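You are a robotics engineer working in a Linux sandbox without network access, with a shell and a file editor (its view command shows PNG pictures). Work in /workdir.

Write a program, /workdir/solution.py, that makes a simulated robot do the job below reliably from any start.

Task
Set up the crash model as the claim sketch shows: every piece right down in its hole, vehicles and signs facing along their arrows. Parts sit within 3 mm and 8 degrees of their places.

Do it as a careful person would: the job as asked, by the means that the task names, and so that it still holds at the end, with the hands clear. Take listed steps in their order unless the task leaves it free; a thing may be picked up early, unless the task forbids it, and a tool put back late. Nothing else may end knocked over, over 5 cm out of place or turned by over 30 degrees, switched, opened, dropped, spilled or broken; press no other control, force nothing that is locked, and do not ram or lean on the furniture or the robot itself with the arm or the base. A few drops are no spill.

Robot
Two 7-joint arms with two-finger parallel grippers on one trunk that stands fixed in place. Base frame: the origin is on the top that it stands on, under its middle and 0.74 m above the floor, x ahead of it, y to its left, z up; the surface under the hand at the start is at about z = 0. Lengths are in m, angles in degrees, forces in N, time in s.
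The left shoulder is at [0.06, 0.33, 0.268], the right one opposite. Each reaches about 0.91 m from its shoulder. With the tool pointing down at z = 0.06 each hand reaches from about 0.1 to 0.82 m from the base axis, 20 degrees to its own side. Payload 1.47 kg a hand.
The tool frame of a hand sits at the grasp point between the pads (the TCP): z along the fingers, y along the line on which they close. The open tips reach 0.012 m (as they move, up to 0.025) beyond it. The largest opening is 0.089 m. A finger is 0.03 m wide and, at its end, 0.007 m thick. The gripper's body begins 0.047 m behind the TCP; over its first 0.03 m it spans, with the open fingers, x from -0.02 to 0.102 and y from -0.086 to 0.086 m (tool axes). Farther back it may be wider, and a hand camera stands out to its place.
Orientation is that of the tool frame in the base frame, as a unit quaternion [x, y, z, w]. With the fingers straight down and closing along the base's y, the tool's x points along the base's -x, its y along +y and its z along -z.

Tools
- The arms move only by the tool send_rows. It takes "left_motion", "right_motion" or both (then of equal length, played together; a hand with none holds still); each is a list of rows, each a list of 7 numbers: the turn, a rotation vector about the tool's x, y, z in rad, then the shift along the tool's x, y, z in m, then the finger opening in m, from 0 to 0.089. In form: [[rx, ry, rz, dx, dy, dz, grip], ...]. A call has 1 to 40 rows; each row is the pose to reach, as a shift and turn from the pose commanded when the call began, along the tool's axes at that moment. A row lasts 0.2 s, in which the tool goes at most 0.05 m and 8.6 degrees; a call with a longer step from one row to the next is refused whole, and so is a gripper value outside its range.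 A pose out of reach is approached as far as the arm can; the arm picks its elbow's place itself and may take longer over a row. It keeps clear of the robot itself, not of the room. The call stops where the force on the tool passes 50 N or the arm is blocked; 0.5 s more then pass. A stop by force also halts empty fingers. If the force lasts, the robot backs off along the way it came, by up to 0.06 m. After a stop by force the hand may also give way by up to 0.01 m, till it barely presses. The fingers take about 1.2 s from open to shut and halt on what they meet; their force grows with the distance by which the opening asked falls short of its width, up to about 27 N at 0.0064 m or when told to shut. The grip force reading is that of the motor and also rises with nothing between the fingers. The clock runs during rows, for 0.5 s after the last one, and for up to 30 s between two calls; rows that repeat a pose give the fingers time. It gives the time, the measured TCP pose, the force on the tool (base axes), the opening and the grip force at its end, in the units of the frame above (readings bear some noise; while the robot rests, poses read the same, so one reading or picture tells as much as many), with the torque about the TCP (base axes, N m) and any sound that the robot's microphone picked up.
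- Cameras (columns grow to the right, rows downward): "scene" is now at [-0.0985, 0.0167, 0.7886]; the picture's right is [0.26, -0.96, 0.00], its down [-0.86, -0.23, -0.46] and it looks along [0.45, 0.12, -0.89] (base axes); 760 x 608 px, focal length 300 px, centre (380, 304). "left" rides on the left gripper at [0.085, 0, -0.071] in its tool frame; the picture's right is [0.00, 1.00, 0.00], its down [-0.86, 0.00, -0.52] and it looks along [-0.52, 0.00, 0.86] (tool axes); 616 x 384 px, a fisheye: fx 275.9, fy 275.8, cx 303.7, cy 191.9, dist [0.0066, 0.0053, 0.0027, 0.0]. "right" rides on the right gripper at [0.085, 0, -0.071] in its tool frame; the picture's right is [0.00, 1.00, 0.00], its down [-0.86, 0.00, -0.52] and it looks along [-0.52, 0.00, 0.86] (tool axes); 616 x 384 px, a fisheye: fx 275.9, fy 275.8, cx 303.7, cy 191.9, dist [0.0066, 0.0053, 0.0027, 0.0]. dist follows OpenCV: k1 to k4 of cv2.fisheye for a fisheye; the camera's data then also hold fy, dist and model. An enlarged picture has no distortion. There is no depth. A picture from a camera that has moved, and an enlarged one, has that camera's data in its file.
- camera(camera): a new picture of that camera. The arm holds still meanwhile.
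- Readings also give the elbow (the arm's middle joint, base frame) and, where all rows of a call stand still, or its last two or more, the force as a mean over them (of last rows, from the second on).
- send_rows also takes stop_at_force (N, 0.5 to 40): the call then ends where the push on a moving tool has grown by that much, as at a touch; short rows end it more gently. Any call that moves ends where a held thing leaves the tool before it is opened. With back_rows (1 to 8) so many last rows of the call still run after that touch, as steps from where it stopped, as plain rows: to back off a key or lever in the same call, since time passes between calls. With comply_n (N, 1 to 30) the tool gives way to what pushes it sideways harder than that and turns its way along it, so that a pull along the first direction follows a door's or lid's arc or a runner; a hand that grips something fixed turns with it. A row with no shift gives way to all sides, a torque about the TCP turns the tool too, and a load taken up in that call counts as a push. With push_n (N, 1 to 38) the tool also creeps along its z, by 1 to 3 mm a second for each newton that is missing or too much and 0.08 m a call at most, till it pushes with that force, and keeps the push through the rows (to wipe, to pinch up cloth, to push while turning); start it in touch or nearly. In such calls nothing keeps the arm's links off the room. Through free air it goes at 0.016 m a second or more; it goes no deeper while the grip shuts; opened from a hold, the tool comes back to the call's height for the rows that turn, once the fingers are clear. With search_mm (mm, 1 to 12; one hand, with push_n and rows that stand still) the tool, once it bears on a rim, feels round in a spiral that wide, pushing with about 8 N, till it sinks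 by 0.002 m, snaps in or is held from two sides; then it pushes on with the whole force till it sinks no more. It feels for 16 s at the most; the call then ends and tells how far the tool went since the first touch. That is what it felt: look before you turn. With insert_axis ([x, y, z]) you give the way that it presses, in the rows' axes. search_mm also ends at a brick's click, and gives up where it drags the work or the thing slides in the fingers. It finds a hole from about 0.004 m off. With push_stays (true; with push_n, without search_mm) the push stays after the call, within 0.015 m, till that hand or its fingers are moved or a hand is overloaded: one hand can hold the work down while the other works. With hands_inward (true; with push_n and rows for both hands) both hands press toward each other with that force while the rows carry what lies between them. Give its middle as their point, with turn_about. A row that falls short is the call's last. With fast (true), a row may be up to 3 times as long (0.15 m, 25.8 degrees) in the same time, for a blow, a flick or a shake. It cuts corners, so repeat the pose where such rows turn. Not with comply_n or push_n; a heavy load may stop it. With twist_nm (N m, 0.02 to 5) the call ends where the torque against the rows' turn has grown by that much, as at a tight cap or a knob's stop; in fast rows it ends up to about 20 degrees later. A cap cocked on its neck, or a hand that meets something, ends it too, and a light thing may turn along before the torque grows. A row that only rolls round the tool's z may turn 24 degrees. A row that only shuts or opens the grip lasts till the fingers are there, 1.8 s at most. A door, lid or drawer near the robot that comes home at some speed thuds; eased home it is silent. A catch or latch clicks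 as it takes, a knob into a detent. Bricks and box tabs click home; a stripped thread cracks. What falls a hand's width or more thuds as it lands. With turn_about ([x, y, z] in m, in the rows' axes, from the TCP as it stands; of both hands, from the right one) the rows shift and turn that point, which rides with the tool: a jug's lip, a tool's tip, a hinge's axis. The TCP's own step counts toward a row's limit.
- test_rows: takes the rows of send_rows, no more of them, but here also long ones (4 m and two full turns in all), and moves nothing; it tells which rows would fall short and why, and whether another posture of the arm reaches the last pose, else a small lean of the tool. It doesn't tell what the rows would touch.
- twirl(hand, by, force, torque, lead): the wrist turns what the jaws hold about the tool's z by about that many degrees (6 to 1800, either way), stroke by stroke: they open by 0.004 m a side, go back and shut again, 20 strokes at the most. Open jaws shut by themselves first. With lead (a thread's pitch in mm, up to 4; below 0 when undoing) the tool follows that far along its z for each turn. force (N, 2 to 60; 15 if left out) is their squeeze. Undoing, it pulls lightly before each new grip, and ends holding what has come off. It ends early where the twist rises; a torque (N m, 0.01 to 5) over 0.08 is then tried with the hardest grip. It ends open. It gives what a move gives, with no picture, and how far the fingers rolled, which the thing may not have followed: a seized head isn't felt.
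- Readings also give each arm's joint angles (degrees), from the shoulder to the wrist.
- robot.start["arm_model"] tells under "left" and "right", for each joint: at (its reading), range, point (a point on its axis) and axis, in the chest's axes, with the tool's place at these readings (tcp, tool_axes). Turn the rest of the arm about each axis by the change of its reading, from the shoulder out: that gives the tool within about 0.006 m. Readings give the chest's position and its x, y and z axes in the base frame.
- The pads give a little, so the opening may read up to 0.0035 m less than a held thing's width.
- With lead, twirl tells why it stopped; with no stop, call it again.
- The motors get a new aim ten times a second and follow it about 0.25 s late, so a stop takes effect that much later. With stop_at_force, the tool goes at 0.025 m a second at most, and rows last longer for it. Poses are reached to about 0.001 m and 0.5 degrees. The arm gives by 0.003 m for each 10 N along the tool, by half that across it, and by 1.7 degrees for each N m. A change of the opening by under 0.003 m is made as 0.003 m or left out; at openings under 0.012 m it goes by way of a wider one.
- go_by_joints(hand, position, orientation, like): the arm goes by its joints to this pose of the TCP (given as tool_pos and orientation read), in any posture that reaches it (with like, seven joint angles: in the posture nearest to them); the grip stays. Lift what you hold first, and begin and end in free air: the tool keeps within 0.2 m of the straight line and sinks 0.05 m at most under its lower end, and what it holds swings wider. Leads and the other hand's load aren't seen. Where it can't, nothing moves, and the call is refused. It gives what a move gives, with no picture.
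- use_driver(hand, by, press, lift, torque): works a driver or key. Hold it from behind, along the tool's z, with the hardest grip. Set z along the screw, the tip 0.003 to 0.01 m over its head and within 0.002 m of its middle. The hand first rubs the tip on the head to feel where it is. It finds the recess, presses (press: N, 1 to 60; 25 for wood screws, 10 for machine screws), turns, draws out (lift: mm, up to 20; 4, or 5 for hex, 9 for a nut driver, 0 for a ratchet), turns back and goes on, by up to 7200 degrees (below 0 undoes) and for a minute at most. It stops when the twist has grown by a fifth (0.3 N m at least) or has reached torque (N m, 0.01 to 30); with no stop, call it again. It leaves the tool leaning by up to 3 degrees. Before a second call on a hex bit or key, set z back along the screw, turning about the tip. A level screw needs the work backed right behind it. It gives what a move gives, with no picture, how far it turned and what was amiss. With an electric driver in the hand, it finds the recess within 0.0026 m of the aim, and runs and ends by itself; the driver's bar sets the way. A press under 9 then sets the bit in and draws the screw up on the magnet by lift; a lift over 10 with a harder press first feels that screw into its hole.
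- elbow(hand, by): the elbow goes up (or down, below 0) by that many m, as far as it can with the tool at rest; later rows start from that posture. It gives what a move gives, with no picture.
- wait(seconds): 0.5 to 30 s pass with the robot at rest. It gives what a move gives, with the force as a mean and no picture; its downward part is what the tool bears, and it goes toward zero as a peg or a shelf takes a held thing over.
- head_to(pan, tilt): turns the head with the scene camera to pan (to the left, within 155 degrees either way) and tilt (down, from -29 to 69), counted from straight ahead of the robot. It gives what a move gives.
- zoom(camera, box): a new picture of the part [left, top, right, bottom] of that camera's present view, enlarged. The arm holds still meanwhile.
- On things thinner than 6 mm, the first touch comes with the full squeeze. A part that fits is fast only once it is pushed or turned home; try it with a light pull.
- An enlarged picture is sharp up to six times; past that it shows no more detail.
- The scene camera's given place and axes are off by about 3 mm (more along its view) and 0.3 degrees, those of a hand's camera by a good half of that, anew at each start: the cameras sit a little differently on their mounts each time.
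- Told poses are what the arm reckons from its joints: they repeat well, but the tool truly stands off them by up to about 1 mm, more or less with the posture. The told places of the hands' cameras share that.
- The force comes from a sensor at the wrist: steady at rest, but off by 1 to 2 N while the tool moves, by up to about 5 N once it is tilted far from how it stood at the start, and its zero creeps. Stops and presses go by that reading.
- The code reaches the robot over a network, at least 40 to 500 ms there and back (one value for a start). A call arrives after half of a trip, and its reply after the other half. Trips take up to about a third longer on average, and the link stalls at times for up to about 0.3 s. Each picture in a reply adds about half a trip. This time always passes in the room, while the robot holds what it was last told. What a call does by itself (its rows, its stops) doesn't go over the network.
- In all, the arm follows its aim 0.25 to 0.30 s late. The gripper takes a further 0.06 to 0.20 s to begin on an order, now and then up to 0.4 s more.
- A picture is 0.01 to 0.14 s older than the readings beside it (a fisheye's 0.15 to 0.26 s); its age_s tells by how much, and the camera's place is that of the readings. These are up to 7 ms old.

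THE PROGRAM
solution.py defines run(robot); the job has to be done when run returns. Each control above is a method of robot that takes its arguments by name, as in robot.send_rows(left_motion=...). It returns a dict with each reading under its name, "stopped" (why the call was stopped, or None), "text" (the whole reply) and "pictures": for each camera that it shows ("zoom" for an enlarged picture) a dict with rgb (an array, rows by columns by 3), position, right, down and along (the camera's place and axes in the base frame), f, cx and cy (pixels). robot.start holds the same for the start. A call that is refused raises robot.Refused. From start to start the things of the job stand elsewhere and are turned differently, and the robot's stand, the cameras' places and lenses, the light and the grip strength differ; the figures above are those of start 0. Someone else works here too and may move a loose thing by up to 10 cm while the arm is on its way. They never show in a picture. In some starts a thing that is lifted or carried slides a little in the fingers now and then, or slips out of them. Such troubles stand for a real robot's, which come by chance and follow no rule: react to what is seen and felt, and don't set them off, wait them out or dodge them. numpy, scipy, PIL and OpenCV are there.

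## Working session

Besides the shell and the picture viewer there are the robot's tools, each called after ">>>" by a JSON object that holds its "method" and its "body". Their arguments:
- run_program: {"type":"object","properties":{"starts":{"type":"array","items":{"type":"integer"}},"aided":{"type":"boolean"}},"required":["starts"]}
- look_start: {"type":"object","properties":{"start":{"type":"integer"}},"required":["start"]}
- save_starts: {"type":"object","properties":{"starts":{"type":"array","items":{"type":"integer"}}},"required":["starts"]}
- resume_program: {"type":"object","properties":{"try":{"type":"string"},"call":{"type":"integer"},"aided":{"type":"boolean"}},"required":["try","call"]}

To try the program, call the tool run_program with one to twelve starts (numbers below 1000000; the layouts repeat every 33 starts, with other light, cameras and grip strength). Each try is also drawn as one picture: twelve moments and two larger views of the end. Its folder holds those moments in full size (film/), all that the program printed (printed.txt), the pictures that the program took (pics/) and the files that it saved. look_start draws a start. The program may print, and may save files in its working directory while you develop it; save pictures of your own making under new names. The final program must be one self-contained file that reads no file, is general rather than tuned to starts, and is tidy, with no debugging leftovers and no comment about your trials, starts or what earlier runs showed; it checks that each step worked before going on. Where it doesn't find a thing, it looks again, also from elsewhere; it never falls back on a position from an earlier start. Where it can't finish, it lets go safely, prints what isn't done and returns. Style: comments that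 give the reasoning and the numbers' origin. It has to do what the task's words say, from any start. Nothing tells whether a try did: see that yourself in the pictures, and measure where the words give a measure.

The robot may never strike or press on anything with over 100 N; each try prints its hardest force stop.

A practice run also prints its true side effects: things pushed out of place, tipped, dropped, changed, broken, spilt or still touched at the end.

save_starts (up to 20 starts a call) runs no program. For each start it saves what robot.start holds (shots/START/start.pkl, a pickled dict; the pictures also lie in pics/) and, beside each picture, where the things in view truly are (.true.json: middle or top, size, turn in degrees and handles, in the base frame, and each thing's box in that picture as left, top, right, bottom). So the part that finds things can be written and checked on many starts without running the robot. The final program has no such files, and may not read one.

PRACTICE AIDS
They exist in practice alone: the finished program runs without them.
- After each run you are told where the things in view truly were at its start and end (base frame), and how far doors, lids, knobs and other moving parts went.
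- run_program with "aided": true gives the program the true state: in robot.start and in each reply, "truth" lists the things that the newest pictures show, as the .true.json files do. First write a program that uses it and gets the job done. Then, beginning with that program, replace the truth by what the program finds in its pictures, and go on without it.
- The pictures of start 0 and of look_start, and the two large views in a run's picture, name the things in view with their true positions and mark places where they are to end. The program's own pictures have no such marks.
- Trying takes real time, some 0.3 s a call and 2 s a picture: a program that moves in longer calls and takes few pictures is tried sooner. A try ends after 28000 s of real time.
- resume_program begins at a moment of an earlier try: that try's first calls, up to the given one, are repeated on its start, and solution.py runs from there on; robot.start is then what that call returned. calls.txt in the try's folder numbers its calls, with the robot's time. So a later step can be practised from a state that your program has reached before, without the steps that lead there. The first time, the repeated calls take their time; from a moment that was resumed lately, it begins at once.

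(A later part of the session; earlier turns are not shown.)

```bash
cd /workdir && cat src/c_vision.py src/d_find.py
```

```text
# ---------------------------------------------------------------- seeing

BINS = (14, 44, 44)


def colour_bins(rgb):
    """Histogram cell by brightness, redness and blueness. Logarithms make shade a mere shift."""
    log = np.log(np.asarray(rgb, np.float32) + 12)
    cells = [(log.mean(-1) - 2.5) / 3.2, (log[..., 0] - log[..., 1] + 1.2) / 3.0, (log[..., 2] - log[..., 1] + 2) / 3.2]
    return np.ravel_multi_index([np.clip(c * n, 0, n - 1).astype(np.int16) for c, n in zip(cells, BINS)], BINS)


def colour_model(index):
    """How a colour may come out under shade, gloss and what is left of a camera's colour cast."""
    random, count = np.random.default_rng(index), 40000
    shade = random.normal(-0.3, 0.65, (count, 1))
    bounce = np.clip(-shade, 0, 1.3) * random.uniform(-0.4, 1.4, (count, 1)).clip(0)        # the desk lights shaded faces warmly
    light = (np.array(list(COLOURS.values())[index]) / 255) ** 2.2 * np.exp(shade + bounce * [0.17, 0, -0.24])
    light += np.exp(random.normal(-3.7, 1.3, (count, 1))) * (random.random((count, 1)) < 0.3)
    rgb = 255 * light ** (1 / 2.2) * random.normal(1, 0.025, (count, 3)) + random.normal(0, 1.5, (count, 3))
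    counts = np.bincount(colour_bins(np.clip(rgb, 0, 255)), minlength=np.prod(BINS)).reshape(BINS)
    return gaussian_filter(counts / count, 0.5).ravel()


@lru_cache(None)
def colour_odds():
    """Log odds of each colour, for each histogram cell, against the surroundings: mostly desk and wood."""
    models = np.array([colour_model(index) for index in range(UNKNOWN)])
    around = 0.5 * models[COLOUR_INDEX["desk"]] + 0.2 * models[COLOUR_INDEX["wood"]] + 0.3 * models.mean(0) + 1e-6
    return np.log(np.clip(0.15 + np.vstack([models, 0.85 * around]) / around, 0, 20)).astype(np.float32)


class View:
    """One enlarged (pinhole) picture and what is known to be in it."""

    CELL = 4        # px to a cell of the depth buffer

    def __init__(self, picture, camera, gain):
        self.camera, self.origin = camera, camera[:3, 3]
        self.f, self.middle = picture["f"], np.array([picture["cx"], picture["cy"]]) - 0.5
        rgb = picture["rgb"].astype(np.float32)
        self.size = np.array(rgb.shape[1::-1])
        self.rgb, self.halved = cv2.GaussianBlur(rgb, (0, 0), 0.8), cv2.pyrDown(rgb)
        self.drawn = {}
        self.tint(gain)

    def tint(self, gain):
        self.rgb, self.halved = self.rgb * np.float32(gain), self.halved * np.float32(gain)
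        self.bins = colour_bins(self.halved).astype(np.int32)
        self.expect([])

    def project(self, points):
        """Pixel and depth of points."""
        local = (points - self.origin) @ self.camera[:3, :3]
        return local[..., :2] / np.maximum(local[..., 2:], 0.01) * self.f + self.middle, local[..., 2]

    def rays(self, pixels):
        """Rays through pixels, scaled to a depth of 1."""
        flat = (np.asarray(pixels, float) - self.middle) / self.f
        return np.concatenate([flat, np.ones_like(flat[..., :1])], -1) @ self.camera[:3, :3].T

    def reaches(self, point, *millimetres):
        """Lengths at a point in px, as far as an edge is to be looked for."""
        return [int(np.clip(mm * MM * self.f / norm(point - self.origin), 2, 24)) for mm in millimetres]

    def sample(self, points):
        """The colours at points, and which of the points show."""
        pixels, depths = self.project(points)
        colours = cv2.remap(self.rgb, pixels[None].astype(np.float32), None, cv2.INTER_LINEAR)[0]
        return colours, self.shows(pixels, depths)

    def draw(self, shape, T):
        """Depth and colour of a thing for each cell of the picture."""
        key = id(shape), T.tobytes()
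        if key not in self.drawn:
            cells = self.size // self.CELL
            depth, colour = np.full(cells[::-1], np.inf, np.float32), np.full(cells[::-1], UNKNOWN, np.int8)
            origin = carry(inverse(T), self.origin)
            for solid in shape.solids:
                pixels, depths = self.project(carry(T, solid.corners))
                low = np.clip(pixels.min(0) // self.CELL, 0, cells).astype(int)
                high = np.clip(pixels.max(0) // self.CELL + 1, 0, cells).astype(int)
                if depths.max() > 0.01 and (high > low).all():
                    part = np.s_[low[1]:high[1], low[0]:high[0]]
                    centres = (grid(range(low[1], high[1]), range(low[0], high[0]))[:, ::-1] + 0.5) * self.CELL - 0.5
                    t = solid.enter(origin, self.rays(centres) @ T[:3, :3]).reshape(depth[part].shape)
                    colour[part][t < depth[part]] = solid.colour
                    depth[part] = np.minimum(depth[part], t)
            self.drawn[key] = depth, colour, shape
        return self.drawn[key][:2]

    def expect(self, things):
        """Sets the other things, as (shape, pose): they hide what is behind them and explain their colours."""
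        depth = np.full((self.size // self.CELL)[::-1], 9, np.float32)
        colour = np.full(depth.shape, UNKNOWN, np.int8)
        for shape, T in things:
            its_depth, its_colour = self.draw(shape, T)
            colour = np.where(its_depth < depth, its_colour, colour)
            depth = np.minimum(depth, its_depth)
        self.depth, self.behind = cv2.erode(depth, np.ones((3, 3))), colour
        self.explained = np.zeros(self.bins.shape, np.float32)
        for index in set(np.unique(colour)) - {UNKNOWN}:
            near = cv2.dilate((colour == index).astype(np.uint8), np.ones((3, 3)))
            near = cv2.resize(near, self.bins.shape[::-1], interpolation=cv2.INTER_NEAREST)
            self.explained = np.maximum(self.explained, near * colour_odds()[index][self.bins])
        self.maps = {}

    def evidence(self, index, blur=0):
        """A colour's log odds over the picture (at half size), less what the expected things account for."""
        if (index, blur) not in self.maps:
            if blur:
                self.maps[index, blur] = cv2.GaussianBlur(self.evidence(index), (0, 0), blur / 2)
            else:
                self.maps[index, blur] = np.maximum(colour_odds()[index][self.bins] - self.explained, -1.9)
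        return self.maps[index, blur]

    def shows(self, pixels, depths, margin=0):
        """Which points lie in the picture and are not hidden by an expected thing."""
        inside = ((pixels >= margin) & (pixels <= self.size - 1 - margin)).all(-1) & (depths > 0.02)
        cells = (np.clip(pixels, 0, self.size // self.CELL * self.CELL - 1) / self.CELL).astype(int)
        slack = 2 * MM + 3 * self.CELL * depths / self.f        # a surface mustn't hide what rests on it
        return inside & (depths < self.depth[cells[..., 1], cells[..., 0]] + slack)

    def colour_score(self, shape, poses, blur=0):
        """For each pose, the evidence summed over what would show of the thing, in px."""
        if len(poses) > 1500:        # spares memory
            return np.concatenate([self.colour_score(shape, poses[k:k + 1500], blur) for k in range(0, len(poses), 1500)])
        centres = carry(poses, shape.centre)
        towards = np.einsum("nij,ni->nj", poses[:, :3, :3], self.origin - centres)
        used, which = np.unique(np.argmax(towards @ DIRECTIONS.T, 1), return_inverse=True)
        points, colours, areas = (np.array(column) for column in zip(*map(shape.aspect, used)))
        pixels, depths = self.project(carry(poses, points[which]))
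        present, layers = np.unique(colours, return_inverse=True)
        stack = np.array([self.evidence(index, blur) for index in present])
        halves = np.clip(pixels / 2 + 0.5, 0, np.array(self.bins.shape[::-1]) - 1).astype(int)
        values = stack[layers.reshape(colours.shape)[which], halves[..., 1], halves[..., 0]]
        return (values * self.shows(pixels, depths)).mean(1) * areas[which] * (self.f / depths.mean(1)) ** 2

    def holder_score(self, poses, margin):
        """For each pose of a holder, by how much its rim is redder than the desk beside it, and its holes darker."""
        def read(picture, points):
            pixels, depths = self.project(carry(poses, points))
            column, row = np.moveaxis(np.clip(pixels, 0, self.size - 1).astype(int), -1, 0)
            return np.where(self.shows(pixels, depths), picture[row, column], np.nan)

        along = np.linspace(-0.8, 0.8, 9)
        outward = np.repeat([X, -X, Y, -Y], len(along), 0)
        rim = (outward + np.cross(Z, outward) * np.tile(along, 4)[:, None]) * HOLDER.corners.max(0) * (1, 1, 0)
        log_rgb, px = np.log(self.rgb + 12), self.f / np.median(self.project(poses[:, :3, 3])[1])
        warmth = cv2.GaussianBlur(log_rgb[..., 0] - log_rgb[..., 2], (0, 0), 1.5)
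        step = read(warmth, rim - margin * outward) - read(warmth, rim + margin * outward - Z * HOLDER_TOP)
        spots = cv2.morphologyEx(log_rgb[..., 0], cv2.MORPH_BLACKHAT, np.ones((int(14 * MM * px) | 1,) * 2))
        spots = cv2.dilate(spots, np.ones((int(1.3 * margin * px) | 1,) * 2))
        # Wood and desk differ by about 0.2 in warmth. A step of twice that is something else.
        return (np.nansum(0.2 - np.abs(np.clip(step, -0.1, 0.4) - 0.2), 1)
                + np.nansum(np.clip(read(spots, HOLDER_HOLES * MM), 0, 0.7), 1))

    def outline(self, shape, T, most):
        """Points on the visible colour borders of a thing: place, outward normal in the picture, solids."""
        rows, owner = shape.edges
        origin = carry(inverse(T), self.origin)
        sight = rows[:, :3] - origin
        pixels, depths = self.project(carry(T, rows[:, :3]))
        rim = (sight * rows[:, 6:9]).sum(1) * (sight * rows[:, 9:12]).sum(1) < 0
        chosen = np.flatnonzero(rim & self.shows(pixels, depths, 6))
        chosen = chosen[np.linspace(0, len(chosen) - 1, min(len(chosen), 2 * most)).astype(int)]
        rows, owner, pixels, depths = rows[chosen], owner[chosen], pixels[chosen], depths[chosen]
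        along = self.project(carry(T, rows[:, :3] + 0.1 * MM * rows[:, 3:6]))[0] - pixels
        normals = unit(along[:, ::-1] * [1, -1])
        inward = np.array([solid.corners.mean(0) for solid in shape.solids])[owner] - rows[:, :3]
        inward = self.project(carry(T, rows[:, :3] + 0.01 * inward))[0] - pixels
        normals *= -np.sign((normals * inward).sum(1))[:, None]
        # Rays 1.5 px to either side tell which colours meet there, and whether the point is covered.
        _, inner = shape.cast(origin, self.rays(pixels - 1.5 * normals) @ T[:3, :3])
        beyond, outer = shape.cast(origin, self.rays(pixels + 1.5 * normals) @ T[:3, :3])
        slack = 1.5 * MM + 4 * depths / self.f
        good = (inner == owner) & (beyond > depths - slack) & (shape.colours[inner] != shape.colours[outer])
        return rows[good, :3], normals[good], inner[good], outer[good]

    def edges(self, shape, T, reach, most=300):
        """Looks up to `reach` px across the outline for the colour step that suits it best.

        Gives the points (in the thing's frame), their normals, the pixels found, their weights and solids.
        """
        points, normals, inner, outer = self.outline(shape, T, most)
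        if len(points) < 3:
            return points[:0], normals[:0], normals[:0], np.zeros(0), inner[:0]
        pixels = self.project(carry(T, points))[0]
        steps = np.arange(-reach - 4, reach + 5)
        lines = (pixels[:, None] + steps[:, None] * normals[:, None]).astype(np.float32)
        sideways = (1.5 * normals[:, None, ::-1] * [1, -1]).astype(np.float32)
        profile = sum(cv2.remap(self.rgb, lines + k * sideways, None, cv2.INTER_LINEAR, borderMode=cv2.BORDER_REPLICATE)
                      for k in (-1, 0, 1)) / 3
        bins = colour_bins(profile)
        odds = colour_odds()
        belongs = np.tanh((odds[shape.colours[inner, None], bins] - odds[shape.colours[outer, None], bins]) / 2)
        suits = (belongs[:, 1:-7] + belongs[:, 2:-6] - belongs[:, 6:-2] - belongs[:, 7:-1]) / 4
        root = np.sqrt(profile + 12)        # evens out the steps in light and in shade
        slope = norm(root[:, 2:] - root[:, :-2])
        before, here, after = slope[:, 2:-4], slope[:, 3:-3], slope[:, 4:-2]
        merit = 0.5 * np.log(np.minimum(here, 2.0) + 0.05) + 1.5 * suits - (steps[4:-4] / reach) ** 2
        merit[(here < before) | (here < after)] = -np.inf
        best = np.arange(len(points)), merit.argmax(1)
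        curve = np.minimum(before[best] - 2 * here[best] + after[best], -1e-6)
        offset = steps[4:-4][best[1]] + np.clip((before[best] - after[best]) / (2 * curve), -0.5, 0.5)
        weight = np.clip((here[best] - 0.15) / 0.5, 0, 1) * np.clip(0.7 + 1.5 * suits[best], 0.1, 1)
        return points, normals, pixels + offset[:, None] * normals, weight * np.isfinite(merit[best]), inner


def stiffness(shift, spin, axes=np.eye(3)):
    """Information matrix of a pose from its spreads along and about the given axes."""
    both = np.kron(np.eye(2), axes)
    return both @ np.diag(1 / np.concatenate([np.broadcast_to(shift, 3), np.broadcast_to(spin, 3)]) ** 2) @ both.T


SWELL = 0.15 * MM       # blur and glare move a whole outline in or out by about this much


def fit_edges(shape, T, view, prior, reaches, anchor=None, gap_below=None):
    """Fits a pose to the edges in a view (Gauss-Newton, with outliers faded out).

    `prior` is the information that holds it to `anchor` (T if left out). `gap_below` gives a pose's
    gap to what it rests on, and the point of touch. The outline's swell is a seventh unknown, so that
    it isn't taken for nearness. Returns the pose and the share of the outline that met an edge.
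    """
    anchor, swell = T if anchor is None else anchor, 0.0
    prior = np.pad(prior, (0, 1)) + np.diag([0] * 6 + [SWELL ** -2])
    for reach in reaches:
        points, normals, targets, weight, inner = view.edges(shape, T, reach)
        roughness = np.where(shape.colours[inner] == COLOUR_INDEX["green"], 0.7, 0.12) * MM        # a tree's crown is lumpy
        for width in (reach, reach / 2, max(reach / 4, 1.0)):
            centre, placed = carry(T, shape.centre), carry(T, points)
            pixels, depths = view.project(placed)
            miss = ((pixels - targets) * normals).sum(1) + swell * view.f / depths
            tip = -((pixels - view.middle) * normals).sum(1, keepdims=True)
            push = np.hstack([view.f * normals, tip]) / depths[:, None] @ view.camera[:3, :3].T
            J = np.column_stack([push, np.cross(placed - centre, push), view.f / depths])
            scatter = np.hypot(0.5, roughness * view.f / depths)
            w = weight / (1 + (miss / (width * 1.5 * scatter)) ** 2) ** 2
            w /= scatter ** 2 * max(1, len(miss) / 25)        # neighbours err alike: 25 count as independent
            off = np.concatenate([centre - carry(anchor, shape.centre), turn_of(T[:3, :3] @ anchor[:3, :3].T), [swell]])
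            H, g = prior + J.T @ (J * w[:, None]), prior @ off + J.T @ (w * miss)
            if gap_below:
                gap, touch = gap_below(T)
                J = np.concatenate([Z, np.cross(touch - centre, Z), [0]])
                w = 1 / (0.7 * MM) ** 2 / (1 + (gap / (6 * MM)) ** 2) ** 2
                H, g = H + w * np.outer(J, J), g + w * gap * J
            step = -np.linalg.solve(H, g)
            T, swell = nudged(T, step[:6], centre), swell + step[6]
    view.swell = swell  #dbg
    return T, np.minimum(2 * weight, 1) @ np.exp(-0.5 * (miss / (1.7 * scatter)) ** 2) / max(len(miss), 20)


def climb(score, shape, T, shift, spin, rounds=3):
    """Improves a pose by a score: random steps of the given spreads, then ever smaller."""
    random = np.random.default_rng(0)
    spread = np.concatenate([np.broadcast_to(shift, 3), np.broadcast_to(spin, 3)])
    for k in range(rounds):
        steps = random.normal(size=(150, 6)) * spread * 0.6 ** k
        steps[0] = 0
        poses = nudged(T, steps, carry(T, shape.centre))
        scores = score(poses)
        T = poses[np.argmax(scores)]
    return T, scores.max()


# ---------------------------------------------------------------- finding pieces

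VEHICLES = ("car", "pickup", "van", "bus")
SIGNS = ("stop sign", "speed sign", "school sign")
# What gives each kind away: colours, the height (mm) of that part's middle, and its radius (mm).
LANDMARKS = {
    "car": (["red"], 12, 14), "pickup": (["blue"], 13, 14), "van": (["white"], 16, 15), "bus": (["yellow"], 18, 16),
    "marker": (["pink"], 45, 6), "hydrant": (["red"], 12, 7), "barrel": (["orange"], 14, 7),
    "stop sign": (["red", "grey"], 52, 8), "speed sign": (["white", "grey"], 52, 8),
    "school sign": (["yellow", "grey"], 52, 8), "tree": (["green"], 40, 14), "lamp": (["cream", "black"], 62, 5),
}
QUARTER_TURNS = pose(turn(np.arange(4)[:, None] * 90 * DEG * Z))
HALF_TURN = QUARTER_TURNS[2]


def is_round(kind):
    return kind not in VEHICLES + SIGNS


def spread_out(directions, apart):
    kept = []
    for direction in directions:
        if all(direction @ other < np.cos(apart) for other in kept):
            kept.append(direction)
    return kept


@lru_cache(None)
def postures(kind, any_way):
    """Rotations in which a piece can rest on a flat top, or, with any_way, lean on something."""
    shape = SHAPES[kind]
    volumes = np.array([solid.hull.volume for solid in shape.solids])
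    mass_centre = volumes @ np.array([solid.corners.mean(0) for solid in shape.solids]) / volumes.sum()
    planes = ConvexHull(shape.corners).equations
    heights = -(planes[:, :3] @ mass_centre + planes[:, 3])
    feet = mass_centre + heights[:, None] * planes[:, :3]
    stable = (feet @ planes[:, :3].T + planes[:, 3]).max(1) < 0.2 * MM        # the weight falls within that face
    downs = [-Z, *planes[stable, :3][np.argsort(heights[stable])], *(sphere(50) if any_way else [])]
    if is_round(kind):        # rolling about its axis hardly changes its looks
        downs = [np.array([np.hypot(d[0], d[1]), 0, d[2]]) for d in downs]
    rotations = []
    for down in spread_out(downs, 12 * DEG):
        upright = Rotation.align_vectors([-Z], [down])[0].as_matrix()
        yaws = [0] if is_round(kind) and abs(down[2]) > 0.99 else np.arange(0, 360, 20 if any_way else 15)
        rotations += [turn(Z * yaw * DEG) @ upright for yaw in yaws]
    return np.array(rotations)


class Ground:
    """The desk with the slabs (board and holders) on it."""

    def __init__(self, slabs):
        self.slabs = [(inverse(T), shape.corners.max(0)[:2], T[2, 3]) for shape, T in slabs]

    def height(self, points, inset=1.5 * MM):
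        height = np.zeros(points.shape[:-1])
        for back, half, top in self.slabs:
            height[(np.abs(carry(back, points)[..., :2]) < half - inset).all(-1)] = top
        return height

    def seated(self, T):
        """Whether a piece stands with its peg sunk into a slab."""
        top = self.height(T[None, :3, 3])[0]
        return top > 0 and T[2, 2] > 0.97 and T[2, 3] < top + PEG_LENGTH / 2

    def gap_below(self, shape):
        """A function that gives a pose's least gap to the ground and the point where that is."""
        skin = np.vstack([shape.corners, shape.edges[0][::8, :3]])

        def gap(T):
            points = T[None, :3, 3] if self.seated(T) else carry(T, skin)
            gaps = points[:, 2] - self.height(points)
            return gaps.min(), points[np.argmin(gaps)]
        return gap


def peaks(view, kind, allowed, count):
    """Pixels where the kind's landmark colours gather; `allowed` tells which places to search."""
    colours, height, radius = LANDMARKS[kind]
    found = []
    rays = view.rays((grid(*map(range, view.depth.shape))[:, ::-1] + 0.5) * view.CELL - 0.5)
    mask = np.zeros(len(rays), bool)
    for z in (10 * MM, height * MM + BOARD_TOP):
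        depths = (z - view.origin[2]) / np.minimum(rays[:, 2], -1e-3)
        mask |= allowed(view.origin + rays * depths[:, None]) & (depths < view.depth.ravel() + 0.02)
    if not mask.any():
        return found
    size = radius * MM * view.f / np.median(depths[mask]) / view.CELL
    for colour in colours:
        evidence = cv2.resize(np.maximum(view.evidence(COLOUR_INDEX[colour]), -0.3), view.depth.shape[::-1],
                              interpolation=cv2.INTER_AREA)
        blob = cv2.GaussianBlur(evidence, (0, 0), 0.6 * size) - 0.7 * cv2.GaussianBlur(evidence, (0, 0), 2 * size)
        tops = (blob == cv2.dilate(blob, np.ones((2 * int(size) + 3,) * 2))) & mask.reshape(blob.shape) & (blob > 0.12)
        order = np.argsort(-blob[tops])[:count]
        found += list((np.argwhere(tops)[order, ::-1] + 0.5) * view.CELL)
    return found


def guesses(view, kind, ground, pixel, any_way, keep):
    """The likeliest poses of a piece whose landmark shows near that pixel, with their colour scores."""
    shape, (_, height, radius) = SHAPES[kind], LANDMARKS[kind]
    R, landmark, ray = postures(kind, any_way), Z * height * MM, view.rays(pixel)
    sunk = R[:, 2, 2] > 0.999
    rest = -(R[:, 2] @ shape.corners.T).min(1)
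    R = np.concatenate([R, R, R[sunk]])
    z = np.concatenate([rest, rest + HOLDER_TOP, np.full(sunk.sum(), HOLDER_TOP + MM)])
    on_slab = np.arange(len(R)) >= len(rest)
    marks = view.origin + ray * ((z + (R @ landmark)[:, 2] - view.origin[2]) / ray[2])[:, None]
    poses = pose(R, marks - R @ landmark)
    poses = poses[~on_slab | (ground.height(carry(poses, shape.centre), -10 * MM) > 0)]
    reach = radius * MM * (0.9 if kind in VEHICLES else 0.6)
    px = view.f / norm(marks[0] - view.origin)
    poses = np.concatenate([shifted(poses, step) for step in grid((-reach, 0, reach), (-reach, 0, reach), (0,))])
    scores = view.colour_score(shape, poses, round(0.3 * reach * px, 0))
    best = []
    while len(best) < keep and scores.max() > 0:
        T = poses[np.argmax(scores)]
        scores[(angle_between(poses, T) < 35 * DEG) & (np.abs(poses[:, 2, 3] - T[2, 3]) < 8 * MM)] = 0
        score = partial(view.colour_score, shape, blur=round(MM * px, 0))
        best.append(climb(score, shape, T, [0.4 * reach, 0.4 * reach, MM], [4 * DEG, 4 * DEG, 8 * DEG]))
    return best


def settle(view, kind, ground, T):
    """Measures a resting piece from a guess: its pose, and the share of its outline seen."""
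    shape = SHAPES[kind]
    return fit_edges(shape, T, view, stiffness(8 * MM, 12 * DEG), view.reaches(T[:3, 3], 3.5, 2, 1, 0.7),
                     gap_below=ground.gap_below(shape))
```

```bash
cd /workdir && cat src/e_body.py src/f_world.py
```

```text
# ---------------------------------------------------------------- the robot's body

SIDES = {"left": 1, "right": -1}
# Links and joint ranges of the arms, as robot.start["arm_model"] tells them.
UPPER_ARM, FOREARM, HAND = np.array([[0.0525, 0, 0.293], [-0.0775, 0, 0.3425], [-0.076, 0, 0.2468]])
JOINT_LOW = np.radians([-175, -116, -175, -3, -175, -95, -175])
JOINT_HIGH = np.radians([175, 118, 175, 181, 175, 178, 175])
CAMERA = pose(np.column_stack([Y, unit([-0.856, 0, -0.517]), unit([-0.517, 0, 0.856])]), (0.085, 0, -0.071))
FULLY_OPEN = 0.0889


def shoulder(hand):
    return np.array([0.06, 0.33 * SIDES[hand], 0.268])


def about(axis, angles):
    return turn(np.multiply.outer(angles, axis))


def forward(hand, q):
    """Tool poses for rows of joint angles, and the balls (centres, radii) that enclose the arm's links."""
    s, q = -SIDES[hand], np.asarray(q).T
    R2 = about(Z, s * q[0]) @ about(Y, q[1])
    R3 = R2 @ about(Z, s * q[2])
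    R4 = R3 @ about(Y, q[3])
    R6 = R4 @ about(Z, s * q[4]) @ about(Y, q[5])
    elbow = shoulder(hand) + R3 @ UPPER_ARM
    wrist = elbow + R4 @ FOREARM
    tool = pose(R6 @ about(Z, s * q[6] + np.pi), wrist + R6 @ HAND)
    balls = [shoulder(hand) + R2 @ Z * d for d in (0.08, 0.14, 0.2)] + [elbow]
    balls += [elbow + R4 @ (FOREARM[0], 0, d) for d in np.arange(0.04, 0.31, 0.05)] + [wrist]
    balls += [carry(tool, -Z * d) for d in (0.27, 0.235, 0.2, 0.165)]
    return tool, np.stack(balls, -2)


# Radii of these balls: upper arm, elbow, forearm, wrist, and the hand's shank.
LINK_RADII = np.array([0.075] * 3 + [0.085] + [0.055] * 6 + [0.07] + [0.045] * 4)
BEYOND_ELBOW = np.s_[4:]


def arm_postures(hand, T):
    """All joint angles that reach a tool pose, with the last joint in steps of 3 degrees.

    That joint fixes the wrist's place, its distance the elbow's bend, and the wrist's cross axis,
    which stands square to the forearm, the plane of the arm.
    """
    s = -SIDES[hand]
    q7 = np.radians(np.arange(-171, 172, 3))
    R6 = T[:3, :3] @ about(Z, -s * q7 - np.pi)
    span = T[:3, 3] - R6 @ HAND - shoulder(hand)
    bend = (norm(span) ** 2 - UPPER_ARM @ UPPER_ARM - FOREARM @ FOREARM) / (2 * norm(UPPER_ARM) * norm(FOREARM))
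    q4 = np.arccos(np.clip(bend, -1, 1)) + np.arctan2(*UPPER_ARM[::2]) - np.arctan2(*FOREARM[::2])
    E = about(Y, q4)
    own, line, cross_axis = unit(UPPER_ARM + E @ FOREARM), unit(span), R6[:, :, 1]
    own_side = np.cross(Y, own)
    along = (cross_axis * line).sum(1)
    square = cross_axis - along[:, None] * line
    cosine = -(E[:, :, 2] * own).sum(1) * along / ((E[:, :, 2] * own_side).sum(1) * norm(square) + 1e-12)
    possible = (np.abs(bend) < 0.98) & (np.abs(cosine) < 1)
    found = []
    for swing, lean in product((1, -1), repeat=2):
        sine = swing * np.sqrt(np.maximum(1 - cosine ** 2, 0))
        side = cosine[:, None] * unit(square) + sine[:, None] * np.cross(line, unit(square))
        R3 = np.stack([side, np.cross(line, side), line], 2) @ np.stack([own_side, 0 * own + Y, own], 1)
        M = np.swapaxes(R3 @ E, 1, 2) @ R6
        found.append(np.column_stack([
            s * np.arctan2(lean * R3[:, 1, 2], lean * R3[:, 0, 2]), lean * np.arccos(np.clip(R3[:, 2, 2], -1, 1)),
            s * np.arctan2(lean * R3[:, 2, 1], -lean * R3[:, 2, 0]), q4,
            s * np.arctan2(-M[:, 0, 1], M[:, 1, 1]), np.arctan2(-M[:, 2, 0], M[:, 2, 2]), q7])[possible])
    q = np.vstack(found)
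    return q[((q > JOINT_LOW + 6 * DEG) & (q < JOINT_HIGH - 6 * DEG)).all(1)]


def fingertip(opening):
    """How far the tips reach beyond the TCP: the fingers swing on 55 mm links."""
    return np.sqrt(0.055 ** 2 - (0.035465 - (FULLY_OPEN - opening) / 2) ** 2) - 0.03004


PAD_WIDTH, PAD_LENGTH, PAD_CORNER = 30 * MM, 39 * MM, 4 * MM


def finger_parts(opening):
    """Pads first, then their links (mm, tool frame), as measured from pictures."""
    y, tip = opening / 2 / MM, fingertip(opening) / MM
    pad = np.vstack([lathe((4, 0), sides=12)[:, :2] + (x, tip - 4) for x in (-11, 11)] + [grid((-15, 15), (tip - 39,))])

    def link(half, *joints):
        discs = np.vstack([lathe((r, 0), sides=8)[:, :2] + (at_y, at_z) for at_y, at_z, r in joints])
        return prism(discs, (-half, half))[:, [1, 0, 2]]

    root, knee, knuckle = (y + 11, tip - 46, 8), (y + 25, tip - 61, 7), (0.73 * y + 47, tip - 80, 7)
    finger = [prism(pad, (y, y + 7)), box((-8, 8), (y + 7, y + 13), (tip - 48, tip - 10)), link(8, root, knee),
              link(7, knee, knuckle), link(14, root, (20, -72, 8)), link(7, knuckle, (35, -85, 8))]
    return [("black", part * (1, side, 1)) for part in finger for side in (1, -1)]


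HAND_PARTS = [("white", np.vstack([box((-22, 22), (-50, 50), (-47,)), box((-33, 33), (-50, 50), (-110,)), lathe((38, -150))])),
              ("black", box((-55, -30), (-15, 15), (-120, -80))), ("black", box((70, 102), (-22, 22), (-100, -65))),
              ("black", np.vstack([box((30, 40), (-15, 15), (-130, -115)), box((80, 90), (-15, 15), (-105, -90))]))]


@lru_cache(None)
def gripper_shape(opening_mm, with_camera):
    return Shape(finger_parts(opening_mm * MM) + HAND_PARTS[:4 if with_camera else 1])


@lru_cache(None)
def gripper_balls(opening_mm, fine):
    """Points on the gripper's edges and faces (or just its corners), and the room that each is to have."""
    points, room = [], []
    for k, solid in enumerate(gripper_shape(opening_mm, True).solids):
        pitch, margin = (4 * MM, 0) if k < 4 else (9 * MM, 2 * MM) if k < 12 else (11 * MM, 6 * MM)
        skin = solid.corners
        if fine:
            inner = grid(*(np.linspace(a, b, int((b - a) / pitch) + 2) for a, b in zip(skin.min(0), skin.max(0))))
            depth = (inner @ solid.planes[:, :3].T + solid.planes[:, 3]).max(1)
            skin = np.vstack([skin, solid.edge_points(pitch)[:, :3], inner[(depth < 1e-5) & (depth > -pitch / 2)]])
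        skin = skin[np.unique(np.round(skin / (0.6 * pitch if k > 1 else MM)), axis=0, return_index=True)[1]]
        points.append(skin)
        room.append(np.full(len(skin), margin))
    return np.vstack(points), np.concatenate(room)


def arm_shape(hand, q):
    """The arm's links and its shoulder's housing as white solids, for what they hide in a picture."""
    skins = (forward(hand, q)[1][:, None] + 1.1 * LINK_RADII[:, None, None] * sphere(20)) / MM
    links = [skins[list(link)].reshape(-1, 3) for link in ((0, 2), (2, 3), (3, 4), (4, 9), (10, 11), (11, 14))]
    drum = lathe((65, -115), (65, 115), sides=10) @ frame_along(about(Z, -SIDES[hand] * q[0]) @ Y).T
    housing = np.vstack([shoulder(hand) / MM + drum, skins[:2].mean((0, 1)) + 0.9 * drum])
    return Shape([("white", points) for points in (*links, housing)])


# The arms' pedestals and the head's mast, which leans back to the scene camera.
PEDESTALS = [("white", lathe(*rings) + (60, y, 0)) for y in (330, -330)
             for rings in (((64, 0), (64, 12)), ((47, 0), (47, 170)), ((75, 170), (85, 270), (60, 335)))]
MAST = [("grey", lathe((56, 0), (56, 12))), ("black", box((-35, 65), (-32, 32), (0, 90))),
        ("grey", np.vstack([box((-30, 30), (-25, 25), (60,)), box((-170, -110), (-25, 25), (680,))]))]
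TRUNK = Shape(PEDESTALS + MAST)


# ---------------------------------------------------------------- what stands where

# The pieces, step by step as the leaflet lists them.
STEPS = [("car", "pickup"), ("van", "bus"), ("marker", "hydrant", "barrel", "barrel"),
         ("stop sign", "stop sign", "speed sign", "school sign"), ("tree", "tree", "lamp")]
KIT = [kind for step in STEPS for kind in step]


class Thing:
    """A shape with its pose, which is None while the thing is lost."""

    def __init__(self, kind, shape, T=None):
        self.kind, self.shape, self.T = kind, shape, T
        self.measured = False       # by a hand camera, from close by, leaving no doubt of kind and heading
        self.place = None           # the Place that it has been checked to sit in
        self.moves, self.failures = 0, 0

    @property
    def centre(self):
        return carry(self.T, self.shape.centre)

    def lose(self):
        self.T, self.measured, self.place = None, False, None


class Place:
    """A piece's pose in a hole of a slab or, with no slab, on level ground. `kind` is what the sketch wants there."""

    def __init__(self, slab, local, kind=None):
        self.slab, self.local, self.kind = slab, local, kind
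        self.drawn = self       # the sketch's own place, of which this may be another heading

    @property
    def T(self):
        return self.slab.T @ self.local if self.slab else self.local

    def headings(self, any_way):
        places = [Place(self.slab, self.local @ quarter, self.kind) for quarter in QUARTER_TURNS[:4 if any_way else 1]]
        for place in places:
            place.drawn = self
        return places


def holes_of(slab):
    return HOLE_POSES if slab.kind == "board" else pose(position=HOLDER_HOLES * MM)


class Block:
    """An obstacle: a box with its upright edges rounded by `disc`, grown all round by `ball`."""

    def __init__(self, T, half, disc=0.0, ball=0.0):
        self.T, self.half, self.disc, self.ball = T, np.array(half, float), disc, ball
        extent = np.abs(T[:3, :3]) @ self.half + ball
        self.bounds = np.concatenate([T[:3, 3] - extent, -T[:3, 3] - extent])

    def distance(self, points):
        """From points, given as three rows."""
        local = np.float32(self.T[:3, :3].T) @ points - np.float32(self.T[:3, 3] @ self.T[:3, :3])[:, None]
        x, y, z = np.abs(local) - np.float32(self.half - (self.disc, self.disc, 0))[:, None]
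        side = np.sqrt(np.maximum(x, 0) ** 2 + np.maximum(y, 0) ** 2) + np.minimum(np.maximum(x, y), 0) - np.float32(self.disc)
        outside = np.sqrt(np.maximum(side, 0) ** 2 + np.maximum(z, 0) ** 2)
        return outside + np.minimum(np.maximum(side, z), 0) - np.float32(self.ball)


def rod(a, b, radius):
    a, b = np.asarray(a, float), np.asarray(b, float)
    return Block(pose(frame_along(unit(b - a)), (a + b) / 2), (0, 0, norm(b - a) / 2), ball=radius)


@lru_cache(None)
def blocks_of(shape):
    """A thing's first three solids and its largest ones, each as a box or a cylinder."""
    if shape in (SKETCH, LEAFLET):
        return [Block(SHEET @ pose(position=(0, 0.148, -0.05)), (0.21, 0.15, 0.05))]
    blocks = []
    for k, solid in enumerate(shape.solids):
        low, high = solid.corners.min(0), solid.corners.max(0)
        half = (high - low) / 2
        if half.min() > MM and (k < 3 or (len(shape.solids) < 8 and solid.hull.volume > 2e-7)):
            radius = norm((solid.corners - (low + high) / 2)[:, :2]).max()
            is_disc = radius < 1.05 * half[:2].min()
            blocks.append(Block(pose(position=(low + high) / 2), half, half[:2].min() * is_disc))
    return blocks


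def clearance(blocks, points, radii=0.0, enough=0.03):
    """Least distance (up to `enough`) from each set of balls (..., n, 3) to some obstacles."""
    least = np.full(points.shape[:-2], enough)
    if not points.size or not blocks:
        return least
    sets = np.ascontiguousarray(points.reshape(-1, *points.shape[-2:]).T, np.float32)
    radii = np.broadcast_to(radii, points.shape[-2])[:, None]
    reach = np.vstack([sets.max(2), -sets.min(2)]) + radii.T + enough
    near = (np.array([block.bounds for block in blocks])[:, :, None] < reach).all(1)        # only these can matter
    for k in np.flatnonzero(near.any(1)):
        distance = blocks[k].distance(sets[:, near[k]].reshape(3, -1)).reshape(-1, sets.shape[2])
        least = np.minimum(least, (distance - radii[near[k]]).min(0).reshape(least.shape))
    return least


TRUNK_BLOCKS = [Block(pose(position=(0, 0, 0.006)), (0.056, 0.056, 0.006), 0.056),
                Block(pose(position=(0.015, 0, 0.045)), (0.05, 0.032, 0.045)), rod((0, 0, 0.06), (-0.14, 0, 0.68), 0.04)]
for _hand in SIDES:
    TRUNK_BLOCKS += [Block(pose(position=shoulder(_hand) * (1, 1, 0) + Z * z), (r, r, h), r)
                     for r, z, h in ((0.064, 0.006, 0.006), (0.05, 0.09, 0.09), (0.08, 0.25, 0.08))]
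    TRUNK_BLOCKS.append(Block(pose(position=(-0.005, shoulder(_hand)[1], 0.04)), (0.03, 0.03, 0.04)))        # its plugs
# As test_rows tells, the robot keeps its grippers out of a ball and a column at each pedestal.
KEPT_FREE = [Block(pose(position=(x, shoulder(hand)[1], 0.058)), (0, 0, height), ball=0.071)
             for hand in SIDES for x, height in ((0.077, 0), (0.06, 0.11))]


class World:
    def __init__(self):
        self.board = Thing("board", BOARD)
        self.holders = [Thing("holder", HOLDER), Thing("holder", HOLDER)]
        self.sketch, self.leaflet = Thing("sketch", SKETCH), Thing("leaflet", LEAFLET)
        self.pieces = [Thing(kind, SHAPES[kind]) for kind in KIT]
        self.places = []
        self.middle = 0.0       # y of the desk's middle

    def known(self, but=()):
        things = [self.board, *self.holders, self.sketch, self.leaflet, *self.pieces]
        return [thing for thing in things if thing.T is not None and thing not in but]

    def slabs(self):
        return [slab for slab in (self.board, *self.holders) if slab.T is not None]

    def ground(self, but=None):
        return Ground([(slab.shape, slab.T) for slab in self.slabs() if slab is not but])

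    def slab_under(self, point):
        return next((slab for slab in self.slabs() if Ground([(slab.shape, slab.T)]).height(point[None])[0] > 0), None)

    def free_places(self, kind):
        taken = [piece.place for piece in self.pieces]
        return [place for place in self.places if place.kind == kind and place not in taken]

    def on_desk(self, points):
        """Which points are over the part of the desk that lies before the stands."""
        inside = (points[:, 0] > -0.05) & (points[:, 0] < 0.64) & (np.abs(points[:, 1] - self.middle) < 0.62)
        inside &= clearance(TRUNK_BLOCKS, points[:, None]) > 4 * MM
        for stand in (self.sketch, self.leaflet):
            if stand.T is not None:
                local = carry(inverse(stand.T), points)
                inside &= (np.abs(local[:, 0]) > 0.225) | (local[:, 1] < 0.55 * local[:, 2])
        return inside

    def obstacles(self, but=()):
        """The things on the desk, the desk, the counter to its right, and what stands behind it."""
        edge = self.middle - 0.6
        room = [((0, 0, -1), (2, 2, 1)), ((1.8, 0, 0), (1, 2, 1)), ((0, edge - 1, 0), (2, 1, 0.17)),
                ((0, edge - 1.08, 0), (2, 1, 0.36))]
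        return [Block(pose(position=middle), half) for middle, half in room] + self.blocks(self.known(but))

    def blocks(self, things, but=None):
        """Things as obstacles; a piece not yet seen from close by is given 3 mm more."""
        return [Block(thing.T @ part.T, part.half, part.disc, 3 * MM * (thing in self.pieces and not thing.measured))
                for thing in things if thing.T is not None and thing is not but for part in blocks_of(thing.shape)]

    def shift(self, slab, T):
        """Gives a slab a new pose; what stands on it goes along."""
        for piece in self.pieces:
            if piece.T is not None and self.slab_under(piece.centre) is slab:
                piece.T = T @ inverse(slab.T) @ piece.T
        slab.T = T


def flat_pose(thing, x, y, yaw):
    height = {"board": BOARD_TOP, "holder": HOLDER_TOP}.get(thing.kind, 0.0)
    return pose(about(Z, yaw), np.stack(np.broadcast_arrays(x, y, height), -1))


def fit_flat(view, thing, T, reaches, doubt=0.02):
    """Fits the board, a holder or a stand, which all stand level, to its edges."""
    level = flat_pose(thing, *T[:2, 3], yaw_of(T))
    prior = stiffness([doubt, doubt, doubt / 10], [0.3 * DEG, 0.3 * DEG, doubt / 0.25])
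    return fit_edges(thing.shape, T, view, prior, reaches, level)


def find_flat(view, thing, ground):
    """Searches the free desk for the board, a holder or a stand; gives a pose and its edge share."""
    shape = LEAFLET_AND_DESK if thing.kind == "leaflet" else thing.shape
    if thing.kind in ("board", "holder"):
        xs, yaws = np.arange(0.1, 0.55, 0.025), np.arange(0, 360, 10)
    else:        # a stand faces the robot from the back of the desk
        xs, yaws = np.arange(0.36, 0.7, 0.02), np.arange(-120, -59, 6)
    poses = flat_pose(thing, *grid(xs, np.arange(-0.7, 0.71, 0.025), yaws * DEG).T)
    pixels, _ = view.project(poses[:, :3, 3])
    in_view = (np.abs(pixels / view.size - 0.5) < 0.7).all(1)
    poses = poses[in_view & (ground.height(poses[:, :3, 3], -0.06 * (thing.kind == "holder")) == 0)]
    if not len(poses):
        return None, 0.0
    px = MM * view.f / np.median(norm(poses[:, :3, 3] - view.origin))

    def score(poses, mm):
        if thing.kind == "holder":
            return view.holder_score(poses, 3 * mm * MM)
        return view.colour_score(shape, poses, round(mm * px))

    scores, fits = score(poses, 6), []
    for _ in range(6):
        T = poses[np.argmax(scores)]
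        scores[(norm(poses[:, :3, 3] - T[:3, 3]) < 0.04) & (angle_between(poses, T) < 20 * DEG)] = -np.inf
        T, _ = climb(partial(score, mm=2), shape, T, [0.012, 0.012, 0], [0, 0, 4 * DEG], rounds=4)
        T, share = fit_flat(view, thing, T, [int(np.clip(mm * px, 3, 24)) for mm in (14, 8, 4, 2)])
        fits.append((share ** 2 * score(T[None], 2)[0], T, share))
    return max(fits, key=lambda fit: fit[0])[1:]


def colour_cast(view, board_pose):
    """Gains that even out a camera's colour cast and brightness, from the board's greys; None if too few show."""
    points = grid(np.arange(-175, 176, 5.0), np.arange(-130, 131, 5.0), (0,)) * MM
    paint = BOARD.colours[BOARD.cast(points + Z * 0.01, -Z)[1]]
    seen, shows = view.sample(carry(board_pose, points))
    usable = shows & np.isin(paint, [COLOUR_INDEX[name] for name in ("road", "paving", "white")]) & (seen.max(1) < 235)
    if usable.sum() < 100:
        return None
    ratios = np.log(np.array(list(COLOURS.values()))[paint[usable]] / (seen[usable] + 1))
    brightness = np.percentile(ratios.mean(1), 65)        # glare brightens a part of the board
    return np.exp(np.median(ratios - ratios.mean(1, keepdims=True), 0) + np.clip(brightness, -0.25, 0.25))


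def read_sketch(view, T):
    """What the sketch shows, as a set of (kind, hole, quarter turns), and whether all of it is beyond doubt.

    Each symbol is tried on each hole in each heading. Its merit is by how much it matches the
    picture better than the bare map does; the kit is then matched to the holes as a whole.
    """
    palette, plain = np.array(list(COLOURS.values()), float), Shape(printed(street_map(*MAP_COLOURS)))

    def compared(points):
        """The colours that the bare map has at some points, and those seen there."""
        bare = palette[np.minimum(plain.colours[plain.cast(points + Z * 0.01, -Z)[1]], UNKNOWN - 1)]
        return bare, np.vstack([view.sample(carry(T @ MAP, part))[0] for part in np.array_split(points, 10)]) + 1

    # A median over 65 mm, which is more than twice a symbol's width, leaves only light and shadow.
    cells = np.arange(-175, 176, 5) * MM, np.arange(-130, 131, 5) * MM
    gains = np.divide(*compared(grid(*cells, (0,)))).reshape(*map(len, cells), 3)
    gain = RegularGridInterpolator(cells, median_filter(gains, (13, 13, 1)), "nearest", False, None)
    merits, matches = {}, {}
    for kind in set(KIT):
        points, colours = symbol(kind)
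        on_map = carry(HOLE_POSES[:, None] @ QUARTER_TURNS, points).reshape(-1, 3)
        bare, seen = compared(on_map)
        seen = seen * gain(on_map[:, :2])
        drawn = np.minimum(norm(seen.reshape(len(HOLES), 4, -1, 3) - palette[colours]), 90)
        blank = np.minimum(norm(seen - bare), 90).reshape(drawn.shape)
        merits[kind], matches[kind] = (blank - drawn).sum(2), (drawn < 60).mean(2)
    reading, clear = set(), True
    for k, hole in zip(*linear_sum_assignment([merits[kind].max(1) for kind in KIT], maximize=True)):
        kind = KIT[k]
        first, second = np.argsort(-merits[kind][hole])[:2]
        lead = merits[kind][hole, first] - merits[kind][hole, second]        # an arrow's head gives about 5000
        log("read", kind, HOLES[hole], first, "match %.2f lead %.0f" % (matches[kind][hole, first], lead))  #dbg
        clear &= matches[kind][hole, first] > 0.5 and (is_round(kind) or lead > 1500)
        reading.add((kind, hole, 0 if is_round(kind) else first))
    return reading, clear


def printed_side(view, T):
    """1 if a sign's lettering is where this pose has it, -1 if it is on the other side, 0 if that doesn't show."""
    towards = unit(carry(inverse(T), view.origin) - Z * 52 * MM)[0]
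    face = grid((2.6 * np.sign(towards),), np.arange(-7, 7.1, 0.5), np.arange(48, 56.1, 0.5)) * MM
    colours, shows = view.sample(carry(T, face))
    if abs(towards) < 0.25 or shows.mean() < 0.9:
        return 0
    brightness, plane = np.log(colours[:, 1] + 12), np.column_stack([face[:, 1:], np.ones(len(face))])
    rough = np.std(brightness - plane @ np.linalg.lstsq(plane, brightness, rcond=None)[0])
    view.rough = rough  #dbg
    return int(np.sign(towards)) * (int(rough > 0.06) - int(rough < 0.035))        # grain alone gives about 0.015


class Sighting:
    """A pose in which a kind of piece may show in a view, fitted to the edges there."""

    def __init__(self, view, kind, ground, T):
        self.view, self.kind = view, kind
        self.T, self.share = settle(view, kind, ground, T)
        self.plain = kind not in SIGNS        # whether the view leaves no doubt which way it faces
        if kind in SIGNS:
            front = printed_side(view, self.T)
            self.plain = front != 0
            if front < 0:
                self.T, self.share = settle(view, kind, ground, self.T @ HALF_TURN)
        self.centre = carry(self.T, SHAPES[kind].centre)
        self.gap = ground.gap_below(SHAPES[kind])(self.T)[0]
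        self.weigh()

    def weigh(self):
        """Trust runs from 0 to 1: the edges must fit, the colours agree, half the piece show, and it must rest on something.

        Of two rivals for the same pixels, the one that explains more of them has the higher merit.
        """
        evidence, area, shown = evidence_for(self.view, self.kind, self.T)
        colours = np.clip(0.2 + 0.7 * evidence + 3 * max(self.share - 0.7, 0), 0, 1)        # glare spoils colours, not edges
        self.trust = self.share * colours * min(2 * shown, 1) / (1 + (self.gap / (9 * MM)) ** 4)
        self.merit = self.trust ** 2 * max(evidence + 0.5, 0.1) * area


def drawn_to_colours(view, kind, T, shift=4 * MM, spin=6 * DEG):
    """A pose moved to where the piece's colours are; they reach farther than its edges do."""
    px = view.f / norm(T[:3, 3] - view.origin)
    for scale in (1, 0.4):
        score = partial(view.colour_score, SHAPES[kind], blur=round(0.35 * shift * scale * px))
        T = climb(score, SHAPES[kind], T, scale * shift * np.array([1, 1, 0.2]), scale * spin)[0]
    return T


def polished(sighting, ground):
    """Tries again from near a sighting that fits only in part, as when windows are matched one too far along."""
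    view, kind = sighting.view, sighting.kind
    for _ in range(3):
        if not 0.25 < sighting.share < 0.8:
            break
        steps = [step * MM * X for step in (-10, -4, 4, 10) * (kind in VEHICLES)] + [0 * X]
        starts = [drawn_to_colours(view, kind, sighting.T)] + [sighting.T @ pose(position=step) for step in steps]
        best = max((Sighting(view, kind, ground, T) for T in starts), key=lambda other: other.merit)
        if best.merit < 1.05 * sighting.merit:
            break
        sighting = best
    return sighting


def with_rivals(sighting, ground):
    """A sighting and, for a vehicle or a sign seen edge on, the half-turned poses that have much the same outline."""
    kind, rivals = sighting.kind, []
    if not sighting.plain:
        rivals.append(Sighting(sighting.view, kind, ground, sighting.T @ HALF_TURN))
    if kind in VEHICLES and sighting.trust > 0.25:
        for axis in sighting.T[:3, :3].T:
            T = nudged(sighting.T, np.concatenate([0 * axis, np.pi * axis]), sighting.centre)
            rivals.append(Sighting(sighting.view, kind, ground, shifted(T, -Z * ground.gap_below(SHAPES[kind])(T)[0])))
        rivals.append(polished(max(rivals, key=lambda rival: rival.merit), ground))
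    return [polished(sighting, ground) if sighting.trust > 0.25 else sighting, *rivals]


def sightings(view, kind, ground, allowed, any_way=False, count=4):
    found = []
    for pixel in peaks(view, kind, allowed, count):
        options = guesses(view, kind, ground, pixel, any_way, 5 if any_way else 4)
        fitted = [Sighting(view, kind, ground, T) for T, score in options
                  if score > 0.5 * options[0][1] and evidence_for(view, kind, T)[0] > 0.25]
        if fitted:
            found += with_rivals(max(fitted, key=lambda sighting: sighting.merit), ground) + fitted
    return [sighting for sighting in found if allowed(sighting.centre[None])[0]]


def evidence_for(view, kind, T):
    """The mean colour evidence within a piece's outline (what is hidden gives none), that area, and the part of it that shows."""
    shape = SHAPES[kind]
    centre = carry(T, shape.centre)
    points, _, area = shape.aspect(int(np.argmax(DIRECTIONS @ (T[:3, :3].T @ (view.origin - centre)))))
    evidence = view.colour_score(shape, T[None])[0] / (area * (view.f / view.project(centre)[1]) ** 2)
    return evidence, area, view.shows(*view.project(carry(T, points))).mean()
```

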